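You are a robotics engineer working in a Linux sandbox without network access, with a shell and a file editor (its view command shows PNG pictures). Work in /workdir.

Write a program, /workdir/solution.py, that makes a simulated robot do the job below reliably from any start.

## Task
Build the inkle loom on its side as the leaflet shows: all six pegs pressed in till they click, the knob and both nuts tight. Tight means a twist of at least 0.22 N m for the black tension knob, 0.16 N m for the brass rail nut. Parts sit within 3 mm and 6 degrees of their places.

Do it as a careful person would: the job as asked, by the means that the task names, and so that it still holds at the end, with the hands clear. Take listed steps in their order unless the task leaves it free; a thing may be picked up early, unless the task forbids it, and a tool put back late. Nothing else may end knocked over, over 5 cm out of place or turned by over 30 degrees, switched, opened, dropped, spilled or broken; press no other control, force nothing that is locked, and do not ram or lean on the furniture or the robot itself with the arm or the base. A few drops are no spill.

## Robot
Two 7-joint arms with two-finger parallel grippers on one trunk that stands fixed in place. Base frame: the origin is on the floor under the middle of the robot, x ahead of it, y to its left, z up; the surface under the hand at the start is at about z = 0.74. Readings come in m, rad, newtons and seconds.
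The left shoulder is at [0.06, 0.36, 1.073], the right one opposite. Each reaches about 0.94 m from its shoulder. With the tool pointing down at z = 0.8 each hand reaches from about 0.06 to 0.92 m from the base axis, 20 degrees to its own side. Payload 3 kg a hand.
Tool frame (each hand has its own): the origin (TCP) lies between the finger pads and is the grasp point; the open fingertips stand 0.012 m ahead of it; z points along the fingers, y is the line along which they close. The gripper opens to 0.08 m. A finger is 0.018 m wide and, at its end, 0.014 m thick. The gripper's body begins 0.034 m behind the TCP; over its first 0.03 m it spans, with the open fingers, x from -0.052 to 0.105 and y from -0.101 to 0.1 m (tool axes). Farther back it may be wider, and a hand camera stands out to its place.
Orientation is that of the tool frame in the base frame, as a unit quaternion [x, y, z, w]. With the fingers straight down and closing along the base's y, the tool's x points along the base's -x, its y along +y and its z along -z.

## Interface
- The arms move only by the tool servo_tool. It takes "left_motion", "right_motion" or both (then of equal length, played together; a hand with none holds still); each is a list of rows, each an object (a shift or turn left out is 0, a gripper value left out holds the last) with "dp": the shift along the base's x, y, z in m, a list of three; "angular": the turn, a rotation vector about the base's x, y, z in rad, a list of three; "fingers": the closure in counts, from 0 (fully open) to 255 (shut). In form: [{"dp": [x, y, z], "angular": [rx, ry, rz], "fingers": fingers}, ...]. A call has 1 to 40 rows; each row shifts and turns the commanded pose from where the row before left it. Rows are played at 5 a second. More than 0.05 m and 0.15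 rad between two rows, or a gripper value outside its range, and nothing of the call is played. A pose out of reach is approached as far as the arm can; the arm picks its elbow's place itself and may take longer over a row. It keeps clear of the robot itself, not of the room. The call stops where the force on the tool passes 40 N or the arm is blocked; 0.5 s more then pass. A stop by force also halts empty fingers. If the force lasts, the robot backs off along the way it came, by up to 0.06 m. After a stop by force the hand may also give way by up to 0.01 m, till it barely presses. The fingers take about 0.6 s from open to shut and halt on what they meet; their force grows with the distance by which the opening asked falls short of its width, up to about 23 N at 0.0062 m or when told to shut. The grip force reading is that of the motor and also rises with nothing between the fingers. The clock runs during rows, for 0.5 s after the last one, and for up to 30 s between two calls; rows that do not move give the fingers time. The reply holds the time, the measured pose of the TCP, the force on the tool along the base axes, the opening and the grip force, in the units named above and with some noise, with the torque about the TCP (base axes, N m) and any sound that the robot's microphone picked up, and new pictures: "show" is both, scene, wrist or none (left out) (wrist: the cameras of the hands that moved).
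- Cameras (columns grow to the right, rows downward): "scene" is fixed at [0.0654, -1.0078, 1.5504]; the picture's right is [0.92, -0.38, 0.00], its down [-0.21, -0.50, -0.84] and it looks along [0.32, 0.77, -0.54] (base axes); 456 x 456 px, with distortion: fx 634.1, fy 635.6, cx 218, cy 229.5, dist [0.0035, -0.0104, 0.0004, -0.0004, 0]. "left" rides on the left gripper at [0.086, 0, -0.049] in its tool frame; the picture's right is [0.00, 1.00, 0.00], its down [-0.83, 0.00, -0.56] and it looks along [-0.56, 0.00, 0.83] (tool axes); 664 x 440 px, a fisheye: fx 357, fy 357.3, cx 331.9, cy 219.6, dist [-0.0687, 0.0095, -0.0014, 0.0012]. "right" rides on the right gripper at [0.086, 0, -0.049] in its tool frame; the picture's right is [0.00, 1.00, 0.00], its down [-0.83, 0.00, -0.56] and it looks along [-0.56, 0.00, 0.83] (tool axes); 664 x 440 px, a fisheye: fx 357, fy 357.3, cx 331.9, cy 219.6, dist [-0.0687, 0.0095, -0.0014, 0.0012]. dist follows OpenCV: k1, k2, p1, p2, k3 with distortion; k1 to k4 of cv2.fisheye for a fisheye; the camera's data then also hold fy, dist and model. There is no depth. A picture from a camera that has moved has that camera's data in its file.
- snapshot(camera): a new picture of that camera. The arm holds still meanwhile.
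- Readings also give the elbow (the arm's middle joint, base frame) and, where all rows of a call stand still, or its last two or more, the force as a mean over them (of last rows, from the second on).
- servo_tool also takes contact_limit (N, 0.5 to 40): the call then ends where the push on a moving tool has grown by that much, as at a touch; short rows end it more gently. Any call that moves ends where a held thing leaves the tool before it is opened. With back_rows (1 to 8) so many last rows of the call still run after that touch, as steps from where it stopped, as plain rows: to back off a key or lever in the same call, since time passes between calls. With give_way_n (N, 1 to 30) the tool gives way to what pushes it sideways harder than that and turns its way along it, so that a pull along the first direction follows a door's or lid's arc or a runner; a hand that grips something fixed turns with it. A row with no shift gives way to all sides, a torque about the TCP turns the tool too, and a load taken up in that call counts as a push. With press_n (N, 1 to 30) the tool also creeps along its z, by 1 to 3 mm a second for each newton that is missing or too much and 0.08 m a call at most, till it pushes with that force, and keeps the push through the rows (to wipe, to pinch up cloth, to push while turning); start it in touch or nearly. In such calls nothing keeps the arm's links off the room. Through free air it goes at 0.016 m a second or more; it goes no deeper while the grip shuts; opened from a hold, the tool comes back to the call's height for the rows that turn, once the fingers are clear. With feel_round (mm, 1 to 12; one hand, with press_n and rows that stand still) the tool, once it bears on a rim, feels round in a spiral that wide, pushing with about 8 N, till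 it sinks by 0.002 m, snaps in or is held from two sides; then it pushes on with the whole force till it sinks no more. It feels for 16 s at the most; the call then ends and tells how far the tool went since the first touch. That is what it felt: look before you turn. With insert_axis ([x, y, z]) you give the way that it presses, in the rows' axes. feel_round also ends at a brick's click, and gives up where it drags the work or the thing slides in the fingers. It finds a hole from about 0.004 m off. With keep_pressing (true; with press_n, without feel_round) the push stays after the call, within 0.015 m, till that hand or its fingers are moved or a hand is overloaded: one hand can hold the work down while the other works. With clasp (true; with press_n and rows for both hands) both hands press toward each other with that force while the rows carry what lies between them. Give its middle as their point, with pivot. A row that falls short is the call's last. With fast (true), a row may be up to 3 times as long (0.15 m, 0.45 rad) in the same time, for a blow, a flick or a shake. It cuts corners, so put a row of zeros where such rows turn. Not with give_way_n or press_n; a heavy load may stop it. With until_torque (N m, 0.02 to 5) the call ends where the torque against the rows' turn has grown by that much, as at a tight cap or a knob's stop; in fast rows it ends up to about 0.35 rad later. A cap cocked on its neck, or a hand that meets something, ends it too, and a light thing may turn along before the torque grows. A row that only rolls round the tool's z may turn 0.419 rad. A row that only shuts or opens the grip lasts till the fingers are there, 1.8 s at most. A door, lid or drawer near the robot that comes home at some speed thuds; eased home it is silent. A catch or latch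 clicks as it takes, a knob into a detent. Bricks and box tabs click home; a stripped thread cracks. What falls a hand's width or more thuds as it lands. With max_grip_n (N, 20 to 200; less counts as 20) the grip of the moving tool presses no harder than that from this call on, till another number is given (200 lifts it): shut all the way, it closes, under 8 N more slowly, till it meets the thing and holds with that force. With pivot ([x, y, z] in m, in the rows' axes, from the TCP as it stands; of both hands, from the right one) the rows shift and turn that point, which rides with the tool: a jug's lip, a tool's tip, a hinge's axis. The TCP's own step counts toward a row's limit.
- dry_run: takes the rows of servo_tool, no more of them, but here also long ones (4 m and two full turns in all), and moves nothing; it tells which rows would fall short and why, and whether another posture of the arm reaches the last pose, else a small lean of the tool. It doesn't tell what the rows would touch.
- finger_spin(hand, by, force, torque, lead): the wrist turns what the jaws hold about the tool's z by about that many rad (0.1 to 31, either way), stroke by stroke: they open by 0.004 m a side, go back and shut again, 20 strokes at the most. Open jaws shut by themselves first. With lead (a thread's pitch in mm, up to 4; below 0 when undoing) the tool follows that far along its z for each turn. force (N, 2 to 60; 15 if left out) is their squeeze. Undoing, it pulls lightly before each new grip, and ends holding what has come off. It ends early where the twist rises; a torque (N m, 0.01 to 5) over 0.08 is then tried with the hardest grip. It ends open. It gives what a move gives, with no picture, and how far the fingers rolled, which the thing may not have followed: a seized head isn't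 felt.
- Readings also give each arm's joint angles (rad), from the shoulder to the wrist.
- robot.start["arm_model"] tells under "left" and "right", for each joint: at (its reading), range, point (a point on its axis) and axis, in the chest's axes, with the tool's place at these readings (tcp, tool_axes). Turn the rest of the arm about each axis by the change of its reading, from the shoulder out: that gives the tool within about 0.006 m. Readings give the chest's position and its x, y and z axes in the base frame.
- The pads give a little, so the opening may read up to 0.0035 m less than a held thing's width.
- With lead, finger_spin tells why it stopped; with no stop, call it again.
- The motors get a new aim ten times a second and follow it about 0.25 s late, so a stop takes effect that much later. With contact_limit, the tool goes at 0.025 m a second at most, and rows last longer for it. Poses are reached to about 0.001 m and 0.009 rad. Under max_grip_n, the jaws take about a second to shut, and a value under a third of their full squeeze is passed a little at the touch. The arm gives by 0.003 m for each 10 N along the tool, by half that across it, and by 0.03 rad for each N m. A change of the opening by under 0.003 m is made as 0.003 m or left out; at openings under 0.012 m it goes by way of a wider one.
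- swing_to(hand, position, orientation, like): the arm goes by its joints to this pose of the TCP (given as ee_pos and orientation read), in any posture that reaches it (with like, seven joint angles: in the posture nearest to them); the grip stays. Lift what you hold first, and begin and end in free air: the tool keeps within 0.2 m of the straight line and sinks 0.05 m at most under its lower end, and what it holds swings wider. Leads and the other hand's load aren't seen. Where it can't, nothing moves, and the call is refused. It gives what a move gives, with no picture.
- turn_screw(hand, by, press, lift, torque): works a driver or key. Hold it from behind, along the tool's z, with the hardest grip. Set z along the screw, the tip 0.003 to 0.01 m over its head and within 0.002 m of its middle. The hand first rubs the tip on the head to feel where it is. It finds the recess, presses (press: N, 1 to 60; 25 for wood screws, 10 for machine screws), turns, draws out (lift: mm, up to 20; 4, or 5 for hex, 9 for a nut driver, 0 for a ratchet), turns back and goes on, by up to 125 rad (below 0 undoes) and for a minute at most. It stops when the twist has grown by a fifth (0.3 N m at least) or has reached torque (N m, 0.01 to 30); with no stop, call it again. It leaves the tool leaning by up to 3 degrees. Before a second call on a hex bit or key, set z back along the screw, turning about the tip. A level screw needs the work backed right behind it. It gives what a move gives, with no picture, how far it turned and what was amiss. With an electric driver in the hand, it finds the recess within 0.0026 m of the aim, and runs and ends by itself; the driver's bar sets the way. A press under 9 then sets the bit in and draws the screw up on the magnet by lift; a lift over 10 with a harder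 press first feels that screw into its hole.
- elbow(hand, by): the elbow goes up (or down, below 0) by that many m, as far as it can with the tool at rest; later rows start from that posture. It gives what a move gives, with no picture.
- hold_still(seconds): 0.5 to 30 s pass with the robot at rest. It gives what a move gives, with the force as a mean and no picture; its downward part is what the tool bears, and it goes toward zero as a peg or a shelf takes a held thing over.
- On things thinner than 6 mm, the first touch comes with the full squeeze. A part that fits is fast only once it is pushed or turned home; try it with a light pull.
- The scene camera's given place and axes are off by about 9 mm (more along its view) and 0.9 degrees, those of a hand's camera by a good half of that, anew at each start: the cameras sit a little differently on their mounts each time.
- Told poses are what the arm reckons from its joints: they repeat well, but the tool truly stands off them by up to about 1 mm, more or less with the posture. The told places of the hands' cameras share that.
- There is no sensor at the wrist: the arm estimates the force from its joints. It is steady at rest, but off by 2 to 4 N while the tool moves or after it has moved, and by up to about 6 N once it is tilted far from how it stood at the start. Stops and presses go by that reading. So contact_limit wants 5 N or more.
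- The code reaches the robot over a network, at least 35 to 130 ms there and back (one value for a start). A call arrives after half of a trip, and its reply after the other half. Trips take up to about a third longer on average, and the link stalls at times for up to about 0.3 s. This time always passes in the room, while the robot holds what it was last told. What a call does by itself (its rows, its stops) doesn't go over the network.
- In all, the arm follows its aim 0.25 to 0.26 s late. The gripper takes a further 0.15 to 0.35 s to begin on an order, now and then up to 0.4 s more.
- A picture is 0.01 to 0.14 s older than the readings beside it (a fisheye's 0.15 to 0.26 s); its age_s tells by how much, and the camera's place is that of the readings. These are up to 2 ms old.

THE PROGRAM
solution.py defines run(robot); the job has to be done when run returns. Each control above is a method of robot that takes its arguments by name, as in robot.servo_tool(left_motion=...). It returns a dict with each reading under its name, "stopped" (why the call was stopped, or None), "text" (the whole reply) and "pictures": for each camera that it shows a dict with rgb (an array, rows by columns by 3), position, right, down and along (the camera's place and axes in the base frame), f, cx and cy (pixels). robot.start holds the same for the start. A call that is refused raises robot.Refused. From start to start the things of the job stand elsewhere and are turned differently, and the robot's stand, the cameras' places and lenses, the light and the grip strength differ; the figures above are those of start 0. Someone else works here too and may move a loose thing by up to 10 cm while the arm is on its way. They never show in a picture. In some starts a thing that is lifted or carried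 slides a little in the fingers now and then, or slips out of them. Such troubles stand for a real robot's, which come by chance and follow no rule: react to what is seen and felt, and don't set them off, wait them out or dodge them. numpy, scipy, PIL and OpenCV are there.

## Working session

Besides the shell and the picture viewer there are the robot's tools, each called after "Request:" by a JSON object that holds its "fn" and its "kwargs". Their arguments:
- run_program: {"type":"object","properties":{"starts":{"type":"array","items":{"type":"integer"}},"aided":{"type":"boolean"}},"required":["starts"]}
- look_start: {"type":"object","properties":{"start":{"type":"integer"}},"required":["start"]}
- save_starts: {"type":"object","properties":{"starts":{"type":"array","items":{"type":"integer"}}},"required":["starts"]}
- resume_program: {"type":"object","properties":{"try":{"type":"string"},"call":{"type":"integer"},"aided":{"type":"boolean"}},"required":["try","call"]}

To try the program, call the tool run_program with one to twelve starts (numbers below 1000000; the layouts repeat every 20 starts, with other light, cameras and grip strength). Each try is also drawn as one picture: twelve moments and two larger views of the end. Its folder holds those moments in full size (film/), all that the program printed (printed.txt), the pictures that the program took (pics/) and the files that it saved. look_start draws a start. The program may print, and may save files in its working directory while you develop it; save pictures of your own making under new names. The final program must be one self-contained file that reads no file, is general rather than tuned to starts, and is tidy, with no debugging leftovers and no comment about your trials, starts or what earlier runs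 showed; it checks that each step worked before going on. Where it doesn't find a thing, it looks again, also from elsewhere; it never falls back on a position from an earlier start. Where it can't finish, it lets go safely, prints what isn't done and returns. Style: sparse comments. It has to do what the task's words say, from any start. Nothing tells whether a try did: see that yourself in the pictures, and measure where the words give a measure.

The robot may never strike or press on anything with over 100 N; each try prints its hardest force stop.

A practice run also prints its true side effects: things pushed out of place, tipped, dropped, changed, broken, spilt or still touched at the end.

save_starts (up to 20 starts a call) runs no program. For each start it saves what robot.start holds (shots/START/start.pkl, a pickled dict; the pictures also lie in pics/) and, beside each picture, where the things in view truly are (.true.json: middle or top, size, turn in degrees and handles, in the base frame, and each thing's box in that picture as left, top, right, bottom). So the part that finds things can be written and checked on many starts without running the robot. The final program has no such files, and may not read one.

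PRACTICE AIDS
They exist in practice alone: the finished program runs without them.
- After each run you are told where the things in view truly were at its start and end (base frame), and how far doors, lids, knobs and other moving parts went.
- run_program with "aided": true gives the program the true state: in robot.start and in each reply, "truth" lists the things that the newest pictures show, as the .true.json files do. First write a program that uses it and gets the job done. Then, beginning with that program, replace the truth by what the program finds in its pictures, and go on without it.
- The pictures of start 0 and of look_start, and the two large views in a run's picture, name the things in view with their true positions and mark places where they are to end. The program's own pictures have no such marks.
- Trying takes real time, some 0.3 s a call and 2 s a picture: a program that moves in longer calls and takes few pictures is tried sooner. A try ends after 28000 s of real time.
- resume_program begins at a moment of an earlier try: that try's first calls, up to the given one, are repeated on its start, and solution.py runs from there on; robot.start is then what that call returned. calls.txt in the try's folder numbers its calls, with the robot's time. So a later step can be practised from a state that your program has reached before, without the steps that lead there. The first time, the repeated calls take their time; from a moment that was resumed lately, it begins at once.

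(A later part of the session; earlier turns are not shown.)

```bash
cd /workdir; cat src/1_base.py src/2_shapes.py
```

```text
"""Builds the inkle loom: six pegs, washer, sleeve, knob, rail and two nuts."""
from collections import namedtuple
from contextlib import suppress
from dataclasses import dataclass
from functools import lru_cache
from itertools import product

import cv2
import numpy as np
from scipy.spatial.transform import Rotation

MM = 0.001
X, Y, Z = np.eye(3)
DOWN = np.diag([-1.0, 1.0, -1.0])
BOARD_Z, FRAME_Z = 0.75, 0.769
LOW_Z, SAFE_Z = 0.855, 0.895


class Trouble(Exception):
    """A step did not work out."""


# ---------------------------------------------------------------- geometry

def rot(vector):
    return Rotation.from_rotvec(vector).as_matrix()


def rotvec(matrix):
    return Rotation.from_matrix(matrix).as_rotvec()


def pose(position=(0, 0, 0), axes=np.eye(3)):
    T = np.eye(4)
    T[:3, :3], T[:3, 3] = axes, position
    return T


def inverse(T):
    return pose(-T[:3, 3] @ T[:3, :3], T[:3, :3].T)


def apply(T, points):
    return np.asarray(points) @ T[:3, :3].T + T[:3, 3]


def shifted(T, by):
    return pose(T[:3, 3] + by, T[:3, :3])


def length(v):
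    return np.linalg.norm(v, axis=-1)


def unit(v):
    return v / (length(v)[..., None] + 1e-12)


def angle(a, b):
    return np.arctan2(length(np.cross(a, b)), np.dot(a, b))


def wrap(a):
    return (a + np.pi) % (2 * np.pi) - np.pi


def heading(v):
    return np.arctan2(v[1], v[0])


def turn_onto(a, b):
    """The smallest rotation that lays direction a along b."""
    axis = np.cross(a, b)
    return rot(unit(axis if length(axis) > 1e-9 else X) * angle(a, b))


def hand_axes(yaw, pitch=0.0):
    """Fingers down, closing level; a positive pitch raises the camera's side."""
    return rot(Z * yaw) @ rot(Y * pitch) @ DOWN


# ---------------------------------------------------------------- shapes

Solid = namedtuple("Solid", "centre half round stuff")
Bore = namedtuple("Bore", "centre radius facing")


@dataclass(eq=False)
class Shape:
    name: str
    solids: list
    bores: list = ()


def block(x, y, z, stuff):
    low, high = np.array([x, y, z], float).T * MM
    return Solid((low + high) / 2, abs(high - low) / 2, False, stuff)


def rod(diameter, z, stuff, at=(0, 0)):
    half = np.array([diameter, diameter, z[1] - z[0]]) * MM / 2
    return Solid(np.array([*at, np.mean(z)]) * MM, half, True, stuff)


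def bores(diameter, z, at=(0, 0)):
    return [Bore(np.array([*at, h]) * MM, diameter * MM / 2, facing) for h, facing in zip(z[::-1], (1, -1))]


# Sizes are in mm. The frame's origin is the middle of its long beam's upper face.
HOLES = [(-35, 145), (-35, 82), (-35, 0), (65, 0), (130, 82), (130, 145)]
BOLT, STUDS = (-125, 113), [(-160, 0), (160, 0)]
BOLT_TIP, STUD_TIP, POST_TOP = 86, 104, 80
SOCKETS = list(product((-60, 0, 60), (-27.5, 27.5)))

FRAME = Shape("frame", [
    block((-180, 180), (-25, 25), (-19, 0), "wood"),
    block((-56, -14), (25, 167), (-19, 0), "wood"),
    block((109, 151), (25, 167), (-19, 0), "wood"),
    block((-180, -56), (92, 134), (-19, 0), "wood"),
    rod(8, (0, 57), "plain", BOLT), rod(8, (57, BOLT_TIP), "steel", BOLT),
    *[rod(19, (0, POST_TOP), "wood", at) for at in STUDS],
    *[rod(6, (POST_TOP, STUD_TIP), "steel", at) for at in STUDS],
], [bore for at in HOLES for bore in bores(12.3, (0,), at)])
LOOM = Shape("loom", [block((-180, 180), (-25, 167), (-300, 300), "plain")])
BOARD = Shape("board", [block((-161.6, 161.6), (-366.6, 366.6), (-0.5, 0), "green")])
FLOOR = Shape("floor", [block((-166, 166), (-371, 371), (-10, 0), "plain"),
                        block((-220, 900), (-1500, 1500), (-60, -10), "plain")])
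RESTS = Shape("rests", [*[block((-155, -100), (y - 5, y + 5), (0, 7), "wood") for y in (-100, 100)],
                        block((-86, -34), (-258, -242), (0, 7), "wood")])
LEAFLET = Shape("leaflet", [block((-9, 10), (-220, 220), (0, 330), "plain")])
LEAFLET_ROOM = Shape("leaflet", [block((0, 10), (-450, 450), (0, 330), "plain")])
LEAFLET_LEAN = rot(Y * 0.62)
HOLDER = Shape("holder", [block((-85, 85), (-52.5, 52.5), (-18, 0), "dark wood")])
PEG = Shape("peg", [rod(19, (-80, -1.7), "wood"), rod(12, (-91, -80), "wood")])
WASHER = Shape("washer", [rod(31.8, (-1.5, 1.5), "steel")], bores(9.5, (-1.5, 1.5)))
SLEEVE = Shape("sleeve", [rod(27.8, (-35, 35), "dark wood")], bores(9, (-35, 35)))
KNOB = Shape("knob", [rod(37, (-4.7, 5.2), "black"), rod(19, (-11.5, -4.7), "black")], bores(8.5, (-11.5, 5.5)))
NUT = Shape("nut", [rod(23.2, (-4.7, 5.2), "brass"), rod(14, (-11.5, -4.7), "brass")], bores(6.4, (-11.5, 5.5)))
RAIL = Shape("rail", [block((-180, 180), (-16, 16), (-6, 6), "dark wood")],
             [bore for at in STUDS for bore in bores(7.4, (-6, 6), at)])
GRIPPER = Shape("gripper", [block(*spans, "plain") for spans in (
    ((-24, 24), (-102, 102), (-60, -34)), ((-33, 33), (-102, 102), (-110, -60)), ((-53, -24), (-20, 20), (-88, -46)),
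    ((66, 90), (-17, 17), (-60, -45)), ((66, 106), (-17, 17), (-90, -53)),
    ((-55, 55), (-90, 90), (-150, -110)), ((-55, 55), (-55, 55), (-280, -150)))])


def finger_shape(opening):
    gap = opening / MM / 2
    tiers = ((0, 14, (-8, 12)), (3, 20, (-20, -8)), (6, 27, (-34, -20)))
    return Shape("fingers", [block((-9.5, 9.5), side * np.array([gap + inner, gap + outer]), z, "plain")
                             for side in (-1, 1) for inner, outer, z in tiers])


class Thing:
    """A shape at a pose, which is given in the frame of its parent if it has one."""

    def __init__(self, shape, local, parent=None):
        self.shape, self.local, self.parent = shape, local, parent

    @property
    def T(self):
        return self.local if self.parent is None else self.parent.T @ self.local

    @property
    def position(self):
        return self.T[:3, 3]

    @property
    def axis(self):
        return self.T[:3, 2]

    def put(self, T, parent=None):
        self.local, self.parent = T if parent is None else inverse(parent.T) @ T, parent
        return self

    def copy(self):
        return Thing(self.shape, self.T.copy())

    def only(self, stuff):
        return Thing(Shape(stuff, [solid for solid in self.shape.solids if solid.stuff == stuff]), self.T)


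def surface_points(solid, spacing):
    ticks = [np.linspace(-h, h, int(2 * h / spacing) + 2) for h in solid.half]
    if solid.round:
        turn = np.linspace(0, 2 * np.pi, int(6.3 * solid.half[0] / spacing) + 8, endpoint=False)
        points = np.array([(solid.half[0] * np.cos(a), solid.half[0] * np.sin(a), z) for a in turn for z in ticks[2]])
    else:
        points = np.stack(np.meshgrid(*ticks), -1).reshape(-1, 3)
        points = points[(abs(points) > solid.half - 1e-9).any(1)]
    return points + solid.centre


def skin(shape, spacing=0.004):
    return np.vstack([surface_points(s, spacing) for s in shape.solids])


@lru_cache
def hand_skin(*openings):
    """Points on the fingers, at these openings, and on the rest of the hand."""
    return (np.vstack([skin(finger_shape(opening)) for opening in openings]),
            np.vstack([surface_points(s, 0.007 if s.centre[2] > -0.08 else 0.018) for s in GRIPPER.solids]))


class Scene:
    """The solids of some things, for distances and sight lines."""

    def __init__(self, things):
        pairs = [(thing.T, solid) for thing in things for solid in thing.shape.solids]
        self.axes = np.array([T[:3, :3] for T, _ in pairs]).reshape(-1, 3, 3)
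        self.centre = np.array([apply(T, s.centre) for T, s in pairs]).reshape(-1, 3)
        self.half = np.array([s.half for _, s in pairs]).reshape(-1, 3)
        self.round = np.array([s.round for _, s in pairs], bool)
        self.stuff = np.array([s.stuff for _, s in pairs] + ["nothing"])

    def keep(self, which):
        self.axes, self.centre, self.half = self.axes[which], self.centre[which], self.half[which]
        self.round, self.stuff = self.round[which], self.stuff[np.append(which, True)]
        return self

    def above(self, z):
        return self.keep(self.centre[:, 2] + (abs(self.axes[:, 2]) * self.half).sum(1) > z)

    def distances(self, points, which=slice(None)):
        q = abs((points - self.centre[which, None]) @ self.axes[which])
        rods = self.round[which]
        q[rods, :, :2] = np.hypot(q[rods, :, 0], q[rods, :, 1])[..., None]
        q -= self.half[which, None]
        q[rods, :, 1] = -1
        return length(np.maximum(q, 0)) + np.minimum(q.max(2), 0)

    def clearance(self, points, enough=0.03):
        middle = points.mean(0)
        near = self.distances(middle[None])[:, 0] < length(points - middle).max() + enough
        return min(self.distances(points, near).min(), enough) if near.any() else enough

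    def toward(self, origin, points):
        """Drops the solids that lie well off the sight lines to the points."""
        middle = points.mean(0)
        line = origin + np.linspace(0, 1.6, 24)[:, None] * (middle - origin)
        return self.keep(self.distances(line).min(1) < 1.6 * length(points - middle).max() + length(line[1] - line[0]))

    def cast(self, origin, rays):
        """How far each ray goes and what stuff it meets."""
        o = (origin - self.centre[:, None]) @ self.axes
        d = rays @ self.axes + 1e-12
        a, b = (-self.half[:, None] - o) / d, (self.half[:, None] - o) / d
        enter, leave = np.minimum(a, b).max(2), np.maximum(a, b).min(2)
        o, d, radius = o[self.round, :, :2], d[self.round, :, :2], self.half[self.round, :1]
        dd, od = (d * d).sum(2), (o * d).sum(2)
        root = od * od - dd * ((o * o).sum(2) - radius ** 2)
        chord = np.sqrt(np.maximum(root, 0))
        enter[self.round] = np.maximum(enter[self.round], (-od - chord) / dd)
        leave[self.round] = np.where(root > 0, np.minimum(leave[self.round], (chord - od) / dd), -1)
        reach = np.vstack([np.where((enter < leave) & (enter > 0), enter, np.inf), np.full(len(rays), 9.0)])
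        return reach.min(0), self.stuff[reach.argmin(0)]
```

```bash
cd /workdir; cat src/3_vision.py
```

```text
# ---------------------------------------------------------------- pictures

CAMERA = np.array([0.086, 0.0, -0.049])
GAZE = np.array([-0.5625, 0.0, 0.8268])
BOARD_TONE = np.array([-0.22, -0.19, -0.5])
SILHOUETTE, CREASE, BORE = range(3)


class Lens:
    """What is learnt of one camera: its mounting error (a shift, then a turn) and its grey."""

    def __init__(self):
        self.error, self.grey = np.zeros(6), None


class View:
    """A picture of a hand's fisheye camera."""

    def __init__(self, picture, fingers, lens):
        self.fingers, self.lens = fingers, lens
        axes = np.array([picture["right"], picture["down"], picture["along"]]).T
        self.told = pose(picture["position"], rot(rotvec(axes)))
        self.focal = np.array([picture["f"], picture["fy"]])
        self.middle = np.array([picture["cx"], picture["cy"]])
        self.bend = np.append(picture["dist"][3::-1], 1)
        self.rgb = picture["rgb"].astype(np.float32)
        if lens.grey is None:
            spots = self.project(np.mgrid[0.35:0.66:0.004, -0.3:0.3:0.004, BOARD_Z:1][..., 0].T)
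            seen = tones(sample(cv2.blur(self.rgb, (5, 5)), spots)[self.shows(spots)])
            lens.grey = np.median(seen[seen[:, 0] < np.percentile(seen[:, 0], 40)], 0) - BOARD_TONE

    @property
    def T(self):
        return self.told @ pose(self.lens.error[:3], rot(self.lens.error[3:]))

    def project(self, points):
        q = apply(inverse(self.T), points)
        r = length(q[..., :2]) + 1e-12
        theta = np.arctan2(r, q[..., 2])
        return self.middle + self.focal * q[..., :2] * (theta * np.polyval(self.bend, theta ** 2) / r)[..., None]

    def rays(self, pixels):
        q = (np.asarray(pixels, float) - self.middle) / self.focal
        theta = bent = length(q)
        for _ in range(8):
            theta = bent / np.polyval(self.bend, theta ** 2)
        return np.concatenate([unit(q) * np.sin(theta)[..., None], np.cos(theta)[..., None]], -1) @ self.T[:3, :3].T

    def on_level(self, pixels, z):
        rays, eye = self.rays(pixels), self.T[:3, 3]
        return eye + rays * ((z - eye[2]) / np.minimum(rays[..., 2:], -0.01))

    def pixels(self):
        return np.mgrid[:self.rgb.shape[1], :self.rgb.shape[0]].T

    def shows(self, pixels, margin=6):
        size = np.array(self.rgb.shape[1::-1])
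        inside = ((pixels > margin) & (pixels < size - 1 - margin)).all(-1)
        return inside & (length((pixels - self.middle) / self.focal) < 0.95)

    def mask(self, things, grow=0):
        image = np.zeros(self.rgb.shape[:2], np.uint8)
        for thing in things:
            for solid in thing.shape.solids:
                pixels = self.project(apply(thing.T, surface_points(solid, 0.03)))
                pixels = pixels[length((pixels - self.middle) / self.focal) < 1.3]
                if len(pixels):
                    cv2.fillConvexPoly(image, cv2.convexHull(np.int32(pixels * 8)), 1, shift=3)
        return cv2.dilate(image, np.ones((2 * grow + 1,) * 2)) > 0

    def hidden(self, things):
        return self.mask([self.fingers], 8) | self.mask(things, 2)

    def likeness(self, stuff):
        return likeness(stuff, tones(cv2.GaussianBlur(self.rgb, (0, 0), 1.0)) - self.lens.grey)


def sample(image, pixels):
    pixels = pixels.astype(np.float32)
    return cv2.remap(image, pixels[..., 0], pixels[..., 1], cv2.INTER_LINEAR, borderMode=cv2.BORDER_REPLICATE)


def tones(rgb):
    """Red over green, blue over green and brightness, all as logarithms."""
    red, green, blue = np.moveaxis(np.log(rgb + 4), -1, 0)
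    return np.stack([red - green, blue - green, green], -1)


def ramp(x, zero, one):
    return np.clip((x - zero) / (one - zero), 0, 1)


def likeness(stuff, tone, shaded=False):
    red, blue, light = np.moveaxis(tone, -1, 0)
    if stuff == "wood" and shaded:
        return ramp(red, 0.07, 0.16)
    if stuff == "green":
        return ramp(red, -0.06, -0.14)
    brass = ramp(blue - 0.2 * light, -0.5, -0.68)
    if stuff == "brass":
        return brass
    if stuff in ("wood", "dark wood"):
        dark = ramp(0.5 * red + 0.8 * blue - 0.35 * light, -0.1, 0.02)
        return ramp(red, 0.07, 0.16) * (dark if stuff == "dark wood" else (1 - dark) * (1 - brass))
    neutral = ramp(red, -0.13, -0.05) * ramp(red, 0.2, 0.12) * ramp(blue, -0.3, -0.16)
    return neutral * (ramp(light, -0.35, -0.6) if stuff == "black" else ramp(light, -0.6, -0.2))


# ---------------------------------------------------------------- fitting shapes to edges

def circle(radius, spacing):
    turn = np.linspace(0, 2 * np.pi, max(12, int(6.3 * radius / spacing)), endpoint=False)
    return np.stack([np.cos(turn), np.sin(turn), 0 * turn], 1)


def outline(shape, eye, spacing):
    """Points on the edges that face the eye: place, tangent, outward way, kind and stuff."""
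    found = []

    def add(points, tangent, outward, kind, stuff):
        found.append([np.broadcast_to(v, (len(points), *size))
                      for v, size in ((points, [3]), (tangent, [3]), (outward, [3]), (kind, []), (stuff, []))])

    def along(half):
        count = max(1, int(2 * half / spacing))
        return half * ((2 * np.arange(count)[:, None] + 1) / count - 1)

    for centre, half, is_round, stuff in shape.solids:
        e = eye - centre
        if stuff == "plain":
            continue
        if is_round:
            radial = circle(half[0], spacing)
            side = radial @ e > half[0]
            for cap in (Z, -Z):
                face = cap @ e > half[2]
                r, kind = radial[side | face], (side & face)[side | face] * CREASE
                add(centre + r * half[0] + cap * half[2], np.cross(Z, r), r + cap, kind, stuff)
            for sign in (1, -1) if length(e[:2]) > half[0] else ():
                r = rot(Z * (heading(e) + sign * np.arccos(half[0] / length(e[:2]))))[:, 0]
                add(centre + r * half[0] + Z * along(half[2]), Z, r, SILHOUETTE, stuff)
            continue
        for tangent, a, b in ((X, Y, Z), (Y, Z, X), (Z, X, Y)):
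            for m, n in product((a, -a), (b, -b)):
                facing = [face @ e > abs(face @ half) for face in (m, n)]
                if any(facing):
                    points = centre + (m + n) * half + tangent * along(tangent @ half)
                    add(points, tangent, m + n, all(facing) * CREASE, stuff)
    for centre, radius, facing in shape.bores:
        if facing * unit(eye - centre)[2] > 0.25:
            radial = circle(radius, spacing / 1.5)
            add(centre + radial * radius, np.cross(Z, radial), -radial, BORE, shape.solids[0].stuff)
    return [np.concatenate(column) for column in zip(*found)]


def match_edges(view, thing, others, width):
    """For each visible edge point: its place on the thing, the way across, where the picture has it and how surely."""
    T, eye = thing.T, view.T[:3, 3]
    size = thing.shape.solids[0].half.max()
    spacing = max(length(T[:3, 3] - eye), 0.09) / view.focal[0] * (3 if size < 0.06 else 6)
    local, tangent, outward, kind, stuff = outline(thing.shape, apply(inverse(T), eye), spacing)
    points, tangent, outward = apply(T, local), tangent @ T[:3, :3].T, outward @ T[:3, :3].T
    across = unit(np.cross(points - eye, tangent))
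    across *= np.sign((across * outward).sum(1))[:, None]
    pixels, depth = view.project(points), length(points - eye)
    scene = Scene([thing, view.fingers, *others]).toward(eye, points)
    reach, behind = scene.cast(eye, unit(points + 0.9 * MM * across - eye))
    keep = view.shows(pixels) & (reach > depth - 3 * MM)
    keep &= ~((kind == SILHOUETTE) & (behind == stuff) & (reach < depth + 4 * MM))
    keep &= abs((unit(points - eye) * tangent).sum(1)) < 0.97
    kind = np.where((kind == SILHOUETTE) & (behind == stuff), CREASE, kind)
    local, points, tangent, across, pixels, kind, stuff = (
        v[keep] for v in (local, points, tangent, across, pixels, kind, stuff))
    if not len(local):
        return local, pixels, pixels, np.zeros(0), kind
    run = unit(view.project(points + tangent * 1e-4) - pixels)
    normal = run[:, ::-1] * [1, -1]
    normal *= np.sign(((view.project(points + across * 1e-4) - pixels) * normal).sum(1))[:, None]
    steps = np.arange(-width - 3, width + 4)
    line = pixels[:, None] + steps[:, None] * normal[:, None]
    rgb = np.mean([sample(view.rgb, line + s * run[:, None]) for s in (-1.8, -0.6, 0.6, 1.8)], 0)
    change = (rgb[:, 3:-1] - rgb[:, 1:-3] + 0.3 * (rgb[:, 4:] - rgb[:, :-4])) / (rgb.mean(1, keepdims=True) + 12)
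    brighter = change.mean(2)
    step = np.sqrt(brighter ** 2 + 5 * ((change - brighter[..., None]) ** 2).sum(2))
    before, peak, after = step[:, :-2], step[:, 1:-1], step[:, 2:]
    tone, like = tones(rgb) - view.lens.grey, np.zeros(rgb.shape[:2])
    for name in set(stuff):
        like[stuff == name] = likeness(name, tone[stuff == name], shaded=thing.shape is FRAME)
    inside, outside = (like[:, :-6] + like[:, 1:-5]) / 2, (like[:, 6:] + like[:, 5:-1]) / 2
    apt = np.choose(kind[:, None], [(0.2 + 0.8 * inside) * (1 - 0.7 * outside),
                                    0.1 + 0.5 * inside * outside,
                                    (0.4 + 0.6 * inside) * (brighter[:, 1:-1] < 0)])
    score = apt * (peak >= np.maximum(before, after)) * peak ** 2 / (peak ** 2 + 0.15 ** 2)
    best = np.arange(len(score)), (score * np.exp(-0.5 * (steps[3:-3] / width) ** 2)).argmax(1)
    fraction = np.clip((after - before) / (2 * (2 * peak - before - after) + 1e-9), -0.5, 0.5)
    offset = steps[3:-3][best[1]] + fraction[best]
    return local, normal, pixels + offset[:, None] * normal, score[best], kind


def fit(thing, views, others, slack, widths=(6, 4, 2), lens=False):
    """Moves the thing onto its edges in the pictures and returns how well they agree, from 0 to 1.

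    slack tells how far it may be off: shifts in mm and turns in degrees, in its parent's axes.
    """
    axes = np.eye(3) if thing.parent is None else thing.parent.T[:3, :3]
    sigma = np.array([*slack, 6, 6, 6, 0.6, 0.6, 0.6]) * np.tile([MM] * 3 + [np.pi / 180] * 3, 2) + 1e-7
    count, moved = 12 if lens else 6, np.append(np.zeros(6), views[0].lens.error)
    for width in widths:
        matches = [match_edges(view, thing, others, width) for view in views]
        weight, kind = (np.concatenate([m[k] for m in matches]) for k in (3, 4))
        if len(weight) < 12:
            return 0.0
        for _ in range(3):
            rows, misses = [], []
            for view, (local, normal, seen, *_) in zip(views, matches):
                points, camera = apply(thing.T, local), view.T
                spots = view.project(points[:, None] + np.eye(4, 3, -1) * 1e-5)
                pull = ((spots[:, 1:] - spots[:, :1]) @ normal[..., None])[..., 0] * 1e5
                misses.append(((seen - spots[:, 0]) * normal).sum(1))
                rows.append(np.hstack([pull @ axes, np.cross(points - thing.position, pull) @ axes,
                                       -pull @ camera[:3, :3],
                                       -np.cross(points - camera[:3, 3], pull) @ camera[:3, :3]]))
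            J, miss = np.vstack(rows)[:, :count], np.concatenate(misses)
            w = weight / (1 + (miss / (0.3 * width)) ** 2) * np.where(kind == BORE, 3, 1) / (0.5 * width) ** 2
            step = np.linalg.solve(J.T @ (J * w[:, None]) + np.diag(sigma[:count] ** -2.0),
                                   J.T @ (w * miss) - (moved / sigma ** 2)[:count])
            moved[:count] += step
            thing.put(pose(thing.position + axes @ step[:3], rot(axes @ step[3:6]) @ thing.T[:3, :3]), thing.parent)
            if lens:
                views[0].lens.error = moved[6:].copy()
    return float((weight * np.exp(-0.5 * (miss / 1.2) ** 2)).sum() / np.where(kind == CREASE, 0.6, 1).sum())


def quality(thing, view, others):
    return fit(thing.copy(), [view], others, [0] * 6, (2,))


# ---------------------------------------------------------------- finding things

def find_flat(shape, views, z, yaws, hidden=(), allowed=None):
    """The pose at which a flat thing's footprint best matches its colour, and that match."""
    cell, band, corner = 0.003, 6, np.array([0.05, -0.9])
    grid = np.mgrid[corner[0]:1.05:cell, corner[1]:0.9:cell, z:z + 0.5][..., 0].transpose(1, 2, 0)
    total, weight = np.zeros(grid.shape[:2]), np.full(grid.shape[:2], 1e-6)
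    for view in views:
        pixels = view.project(grid)
        free = sample(np.float32(~view.hidden(hidden)), pixels) * view.shows(pixels)
        free = free / length(grid - view.T[:3, 3]) ** 4
        total += free * (sample(np.float32(view.likeness(shape.solids[0].stuff)), pixels) - 0.3)
        weight += free
    chart = np.float32(total / weight if allowed is None else np.where(allowed(grid), total / weight, -0.3))
    plates = [s for s in shape.solids if not s.round]
    radius = int(max(length(abs(s.centre) + s.half) for s in plates) / cell) + band
    best = (-1, None)
    for yaw in yaws:
        inner = np.zeros((2 * radius + 1,) * 2, np.uint8)
        for plate in plates:
            corners = (surface_points(plate, 9) @ rot(Z * yaw).T)[:, 1::-1] / cell + radius
            cv2.fillConvexPoly(inner, cv2.convexHull(np.int32(corners * 8)), 1, shift=3)
        disc = cv2.getStructuringElement(cv2.MORPH_ELLIPSE, (2 * band + 1,) * 2)
        outer, inner = cv2.dilate(inner, disc) - inner, inner - cv2.erode(inner, disc)
        kernel = np.float32(inner / inner.sum() - outer / outer.sum())
        score = cv2.filter2D(chart, -1, kernel, borderType=cv2.BORDER_CONSTANT)
        at = np.unravel_index(score.argmax(), score.shape)
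        if score[at] > best[0]:
            best = score[at], pose(grid[at], rot(Z * yaw))
    return best[1], best[0]


def find_sheet(views, poses):
    """Which pose of the leaflet has its lower rim lightest against the table, and by how much."""
    rim = [((0, y, 0), -Z) for y in np.arange(-0.18, 0.19, 0.03)]
    rim += [((0, side * 0.21, z), side * Y) for side in (-1, 1) for z in (0.02, 0.04, 0.06, 0.08)]
    pairs = np.array([[point + outward * 0.007 * sign for point, outward in rim] for sign in (-1, 1)])
    points = np.einsum("nij,skj->snki", poses[:, :3, :3], pairs) + poses[:, None, :3, 3]
    total, count = 0, 1
    for view in views:
        light = cv2.morphologyEx(cv2.blur(tones(view.rgb)[..., 2], (3, 3)), cv2.MORPH_CLOSE, np.ones((9, 9)))
        free = np.float32(view.shows(view.pixels()) & ~view.hidden([]) & (view.likeness("green") < 0.3))
        inner, outer = view.project(points)
        seen = sample(free, inner) * sample(free, outer)
        total = total + (seen * np.clip(sample(light, inner) - sample(light, outer), -0.15, 0.15)).sum(1)
        count = count + seen.sum(1)
    contrast = total / (count + len(rim) / 2)
    return poses[contrast.argmax()], contrast.max()


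def fit_best(thing, starts, views, others, slack, widths=(6, 4, 2), lead=0.0):
    """Fits from several poses and keeps the best; the first has a lead over the rest."""
    trials = [Thing(thing.shape, None).put(T, thing.parent) for T in starts]
    qualities = [fit(trial, views, others, slack, widths) for trial in trials]
    best = np.argmax([qualities[0] + lead, *qualities[1:]])
    thing.local = trials[best].local
    return qualities[best]


def blobs(view, shape, known, z):
    """Places at height z of the patches that have the shape's colour and about its size, with their likelihood."""
    like = view.likeness(shape.solids[0].stuff)
    free = view.shows(view.pixels()) & ~view.hidden(known)
    mask = cv2.morphologyEx(np.uint8((like > 0.5) & free), cv2.MORPH_OPEN, np.ones((4, 4)))
    count, labels, stats, middles = cv2.connectedComponentsWithStats(mask)
    width, height = 2 * shape.solids[0].half[1:]
    found = []
    for k in range(1, count):
        place = view.on_level(middles[k], z)
        area = stats[k, 4] * (length(place - view.T[:3, 3]) / view.focal[0]) ** 2 / (0.8 * width * max(width, height))
        if 0.2 < area < 3:
            found.append((place, like[labels == k].mean() * min(area, 1, 1.5 / area)))
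    return found


def overlap(thing, view, like, known):
    """How well the thing's silhouette covers its colour, from 0 to 1."""
    mask = view.mask([thing])
    near = (cv2.dilate(np.uint8(mask), np.ones((17, 17))) > 0) & ~(known & ~mask)
    return like[mask].sum() / (mask.sum() + like[near & ~mask].sum() + 1e-6)


def crossing(views, pixels, near):
    """The point where the pixels' sight lines meet, drawn weakly toward near."""
    normal, right = 1e-3 * np.eye(3), 1e-3 * near
    for view, pixel in zip(views, pixels):
        ray = view.rays(pixel)
        across = np.eye(3) - np.outer(ray, ray)
        normal, right = normal + across, right + across @ view.T[:3, 3]
    return np.linalg.solve(normal, right)


def darkest_spot(view, shape, place):
    scale = view.focal[0] / length(place - view.T[:3, 3])
    light, size = tones(view.rgb)[..., 2], shape.bores[0].radius * scale
    contrast = cv2.GaussianBlur(light, (0, 0), 1.5 * size) - cv2.GaussianBlur(light, (0, 0), 0.5 * size)
    contrast[length(view.pixels() - view.project(place)) > shape.solids[0].half.max() * scale] = 0
    return np.unravel_index(contrast.argmax(), contrast.shape)[::-1]


def recognise(shape, views, guess, others):
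    """Finds a round part near the guess, however it lies. Returns it and how well it fits."""
    stuff = shape.solids[0].stuff
    alike = [thing.only(stuff) for thing in others]
    pixels = []
    for view in views:
        places = [place for place, _ in blobs(view, shape, alike, guess[2]) if length(place - guess) < 0.05]
        pixels.append(view.project(min(places, key=lambda place: length(place - guess), default=guess)))
    middle = crossing(views, pixels, guess)
    colours = [(view, view.likeness(stuff), view.mask(alike, 2)) for view in views]

    def cover(thing):
        return np.mean([overlap(thing, *colour) for colour in colours])

    def turns(tilts):
        return [rot(Z * yaw) @ rot(Y * tilt) for tilt in np.radians(tilts)
                for yaw in np.radians(np.arange(0, 360, 30 if 0 < tilt < 3 else 360))]

    trials = []
    for axes in turns({"sleeve": (0, 90), "washer": (0,), "peg": (90,)}.get(shape.name, (0, 45, 90, 180))):
        thing = Thing(shape, pose(middle - axes @ shape.solids[0].centre, axes))
        centres = [view.pixels()[view.mask([thing])] for view in views]
        if all(len(c) for c in centres):
            trials.append(thing.put(shifted(thing.T, middle - crossing(views, [c.mean(0) for c in centres], middle))))
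    groups = [trials]
    if shape.name in ("knob", "nut"):
        mouth = crossing(views, [darkest_spot(view, shape, middle) for view in views], middle)
        groups.append([Thing(shape, pose(mouth - axes @ shape.bores[int(axes[2, 2] < 0)].centre, axes))
                       for axes in turns((0, 25, 180))])
    scored = [(0.0, Thing(shape, pose(guess)))]
    for group in groups:
        for thing in sorted(group, key=lambda thing: -cover(thing) - (abs(thing.axis[2]) > 0.99))[:7]:
            edges = fit(thing, views, others, (6, 6, 6, 20, 20, 20), (6, 4, 3, 2))
            scored.append((edges * np.sqrt(cover(thing)), thing))
    score, thing = max(scored, key=lambda pair: pair[0])
    tilt = angle(thing.axis, Z)
    error = tilt - np.round(tilt / (np.pi / 2)) * np.pi / 2
    level = Thing(shape, pose(thing.position, rot(unit(np.cross(thing.axis, Z)) * error) @ thing.T[:3, :3]))
    if abs(error) < 0.3:
        level_score = fit(level, views, others, (4, 4, 4, 0, 0, 10), (4, 3, 2)) * np.sqrt(cover(level))
        if level_score > 0.9 * score or abs(error) < 0.04:
            return level, level_score
    return thing, score
```

```bash
cd /workdir; cat dev/stub.py dev/drive.py dev/off.py dev/lg.sh dev/ed.py dev/pegstat.py; ls runs | tail -30
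```

```text
import sys; sys.path.insert(0,'/workdir/dev')
from drive import *
def run(robot): drive(robot)
import sys,os,pickle,time,traceback,json; sys.path.insert(0,'/workdir/dev')
import numpy as np, sol
from sol import *
np.set_printoptions(precision=1,suppress=True,linewidth=200)
LOG=open('log.txt','w',buffering=1)
def log(*a): print(*a,file=LOG)
S={'depth':0,'n':0,'pic':0,'truth':[],'job':None}
NAMES={'peg':'warp peg','washer':'steel loom washer','sleeve':'dark tension sleeve','knob':'black tension knob','nut':'brass rail nut','rail':'dark side rail','frame':'loom frame','holder':'warp peg holder'}
MID={'peg':(0,0,-45.5),'knob':(0,0,-3),'nut':(0,0,-3),'frame':(0,71,42.5),'holder':(0,0,-9)}
def err(t):
    c=apply(t.T,np.array(MID.get(t.shape.name,(0,0,0)))*MM)
    L=[x for x in S['truth'] if x['name']==NAMES.get(t.shape.name)]
    if not L: return ''
    x=min(L,key=lambda x:length(c-x['centre']))
    return 'err%s tilt %.1f/%s'%((c-x['centre'])*1000,np.degrees(angle(t.axis,Z)),x['tilt'])
class Spy:
    def __init__(s,robot): s.r=robot; s.start=robot.start; s.Refused=robot.Refused
    def __getattr__(s,n):
        def f(**k):
            r=getattr(s.r,n)(**k); S['n']+=1
            if n=='snapshot': S['picture']=r['pictures'][k['camera']]; S['truth']=r.get('truth') or []; S['pic']+=1
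            ind=' '*S['depth']
            if n=='dry_run':
                if 'fall short' in r['text']: log(ind,'DRY',r['text'][:200])
                return r
            h=k.get('hand') or ('left' if 'left_motion' in k else 'right')
            extra=[l for l in r['text'].split('\n') if l.startswith(('heard','fingers rolled','strokes'))]
            shut=k.get(h+'_motion',[{}])[0].get('fingers')==255
            if n!='snapshot' and (shut or r.get('stopped') or extra or S.get('loud')):
                log(ind,'#%d'%S['n'],n,h,np.array(r[h+'_ee_pos'])*1000,'F',r[h+'_wrist_force'],'Tz',r[h+'_torque'][2],'w',r[h+'_width'],(r['stopped'] or '').replace('the force on the tool changed by as much as was asked','touch')[:70].split(';')[0],*extra)
            return r
        return f
def short(a):
    if isinstance(a,Thing): return a.shape.name
    if isinstance(a,Arm): return a.side
    if isinstance(a,Grasp): return '%s yaw%.2f pitch%.2f lean%.2f local%s m%.2f'%(a.arm.side,heading(np.cross(a.hand[:3,1],Z)),np.arcsin(a.hand[2,0]),a.lean,a.local[:3,3]*1000,a.merit)
    if isinstance(a,Seat): return str(a.at)
    if isinstance(a,(float,np.floating)): return '%.3f'%a
    if isinstance(a,(bool,np.bool_,int)): return str(a)
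    return ''
def spy_on(cls,name,loud=False):
    if not hasattr(cls,name): return
    orig=getattr(cls,name)
    def f(self,*a,**k):
        log(' '*S['depth']+name,*[x for x in map(short,a) if x],'[#%d p%d t%d]'%(S['n'],S['pic'],S['job'].left.readings['t'])); S['depth']+=1; was=S.get('loud'); S['loud']=loud or was
        try:
            r=orig(self,*a,**k)
            if r is not None and short(r) and not isinstance(r,Arm): log(' '*S['depth']+'->',short(r))
            return r
        except Trouble as e:
            if not getattr(e,'told',0): log(' '*S['depth']+'TROUBLE',e,'[#%d p%d]'%(S['n'],S['pic'])); e.told=1
            raise
        finally: S['depth']-=1; S['loud']=was
    setattr(cls,name,f)
def spy_fit(name):
    orig=getattr(sol,name)
    def f(thing,*a,**k):
        if S.get('infit'): return orig(thing,*a,**k)
        S['infit']=1; before=None if name=='recognise' else thing.T.copy()
        try: r=orig(thing,*a,**k)
        finally: S['infit']=0
        if name=='recognise': log(' '*S['depth']+'recognise',thing.name,'q%.2f'%r[1],r[0].position*1000,err(r[0]))
        elif length(thing.position-before[:3,3])<1e-6: log(' '*S['depth']+'q',thing.shape.name,'%.2f'%r)
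        else: log(' '*S['depth']+name,thing.shape.name,'q%.2f'%r,'moved',(thing.position-before[:3,3])*1000,'turn',np.degrees(rotvec(thing.T[:3,:3]@before[:3,:3].T)) if name=='fit' else np.degrees(thing.axis[:2]),err(thing),'p%d'%S['pic'])
        return r
    setattr(sol,name,f)
for n in ('fit','fit_best','recognise'): spy_fit(n)
for n in 'survey calibrate match find_plate examine find fetch pick lay set_down engage gauge straddle press_in slip_on screw_on recover fetch_rail mount_rail find_rail count_pegs engage_rail tighten make_room slide'.split(): spy_on(Job,n)
spy_on(Arm,'press',True); spy_on(Arm,'swing')
VIEWS=[]
snap0=Cell.snap
def snap(self,arm):
    v=snap0(self,arm)
    VIEWS.append(dict(n=S['pic'],picture=dict(S['picture'],rgb=cv2.imencode('.png',S['picture']['rgb'])[1]),T=v.fingers.T,opening=arm.opening,side=arm.side,truth=S['truth'],things=[(t.shape.name,t.T.copy(),t is arm.load) for t in self.things]))
    return v
Cell.snap=snap
def drive(robot,only=None,body=None):
    t0=time.time(); job=S['job']=Job(Spy(robot))
    if only:
        steps0=job.steps; job.steps=lambda:[steps0()[k] for k in only]
    try: (body or Job.build)(job)
    except Trouble as e: log('FAILED',e); print('FAILED')
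    except Exception: log(traceback.format_exc()); print(traceback.format_exc()[-300:])
    pickle.dump(dict(views=VIEWS,lens={a.side:(a.lens.error,a.lens.grey) for a in job.arms}),open('views.pkl','wb'))
    log('END real %d s cpu %d s calls %d pics %d'%(time.time()-t0,time.process_time(),S['n'],S['pic']))
from rv import *
class Fake:
    class Refused(Exception): pass
    def __init__(s,start): s.start=pickle.load(open(f'/workdir/shots/{int(start)%20}/start.pkl','rb'))
def job_at(V,n,start):
    j=Job(Fake(start)); v=V[n]
    j.board.put(v.things[0].T)
    old=[t for t in v.things if t.shape.name not in ('floor','rests','leaflet')]
    for t,s in zip(j.things[3:],old): t.put(s.T)
    for t in j.things[5:]:
        if t.position[2]>0.8 and Scene([Thing(LOOM,j.frame.T)]).distances(t.position[None]).min()<0: t.put(t.T,j.frame)
    return j
#!/bin/bash
# lg.sh run start [from-pattern] [lines]
f=/workdir/runs/$(printf %03d $1)_start$2/log.txt
awk -v p="${3:-^(press_in|slip_on|screw_on|hang_rail|mount_rail)}" '$0~p{on=1} on' $f | grep -v "^  File\|^    r=\|~~~\|^ *q \|gauge\|-> True" | sed 's/servo_tool //; s/stopped in row/row/; s/ (\(left\|right\) hand)//; s/\[#\([0-9]*\) p\([0-9]*\) t[0-9]*\]/#\1p\2/; s/  */ /2g; s/turn \[-*0\. *-*0\. *-*0\.\]//' | cut -c1-150 | head -${4:-60}
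def sub(p,*pairs):
    p='/workdir/'+p; s=open(p).read()
    for a,b in pairs:
        assert s.count(a)==1,(p,a,s.count(a))
        s=s.replace(a,b)
    open(p,'w').write(s)
def method(p,name,new):
    import re
    p='/workdir/'+p; s=open(p).read()
    m=re.search(r'^( *)def %s\(.*?(?=^\n(?:\n*)(?:\1def |\1@|class |def |# ---|[A-Z_]+ =)|\Z)'%name,s,re.S|re.M)
    open(p,'w').write(s[:m.start()]+new+s[m.end():])
import re,sys,glob
for f in sorted(glob.glob('/workdir/runs/%03d_start*/log.txt'%int(sys.argv[1]))):
    L=open(f).read().split('\n'); out=None
    for l in L:
        if l.startswith(('slip_on','END','press_in','recover')) and out: print(out); out=None
        if l.startswith('slip_on'): break
        m=re.match(r' engage \w+ (\(.*\))',l)
        if m: out=f.split('/')[-2][4:]+' '+m[1].replace(' ','')
        if out:
            m=re.search(r'#\d+ servo_tool \w+ \[ *(\S+) +(\S+) +(\S+) *\] F \[(\S+), (\S+), (\S+)\](.*)',l)
            if m: out+=' %.1f'%(float(m[3])-840)+('t' if 'touch' in m[7] else '/%.0f'%float(m[6]))+('*' if 'snap' in m[7] else '')
            if re.match(r' *press ',l): out+=' |'
            if 'TROUBLE' in l: out+=' TROUBLE'
print()
027_start28
027_start30
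027_start31
027_start34
027_start9
028_start1000
028_start1001
028_start1002
028_start1003
028_start1004
028_start1005
028_start1006
028_start1007
028_start1008
028_start1009
028_start1010
028_start1011
029_start100
029_start1004
029_start1008
029_start101
029_start1012
029_start1013
029_start1014
029_start1015
029_start1016
029_start1017
029_start1018
029_start1019
030_start1008
```

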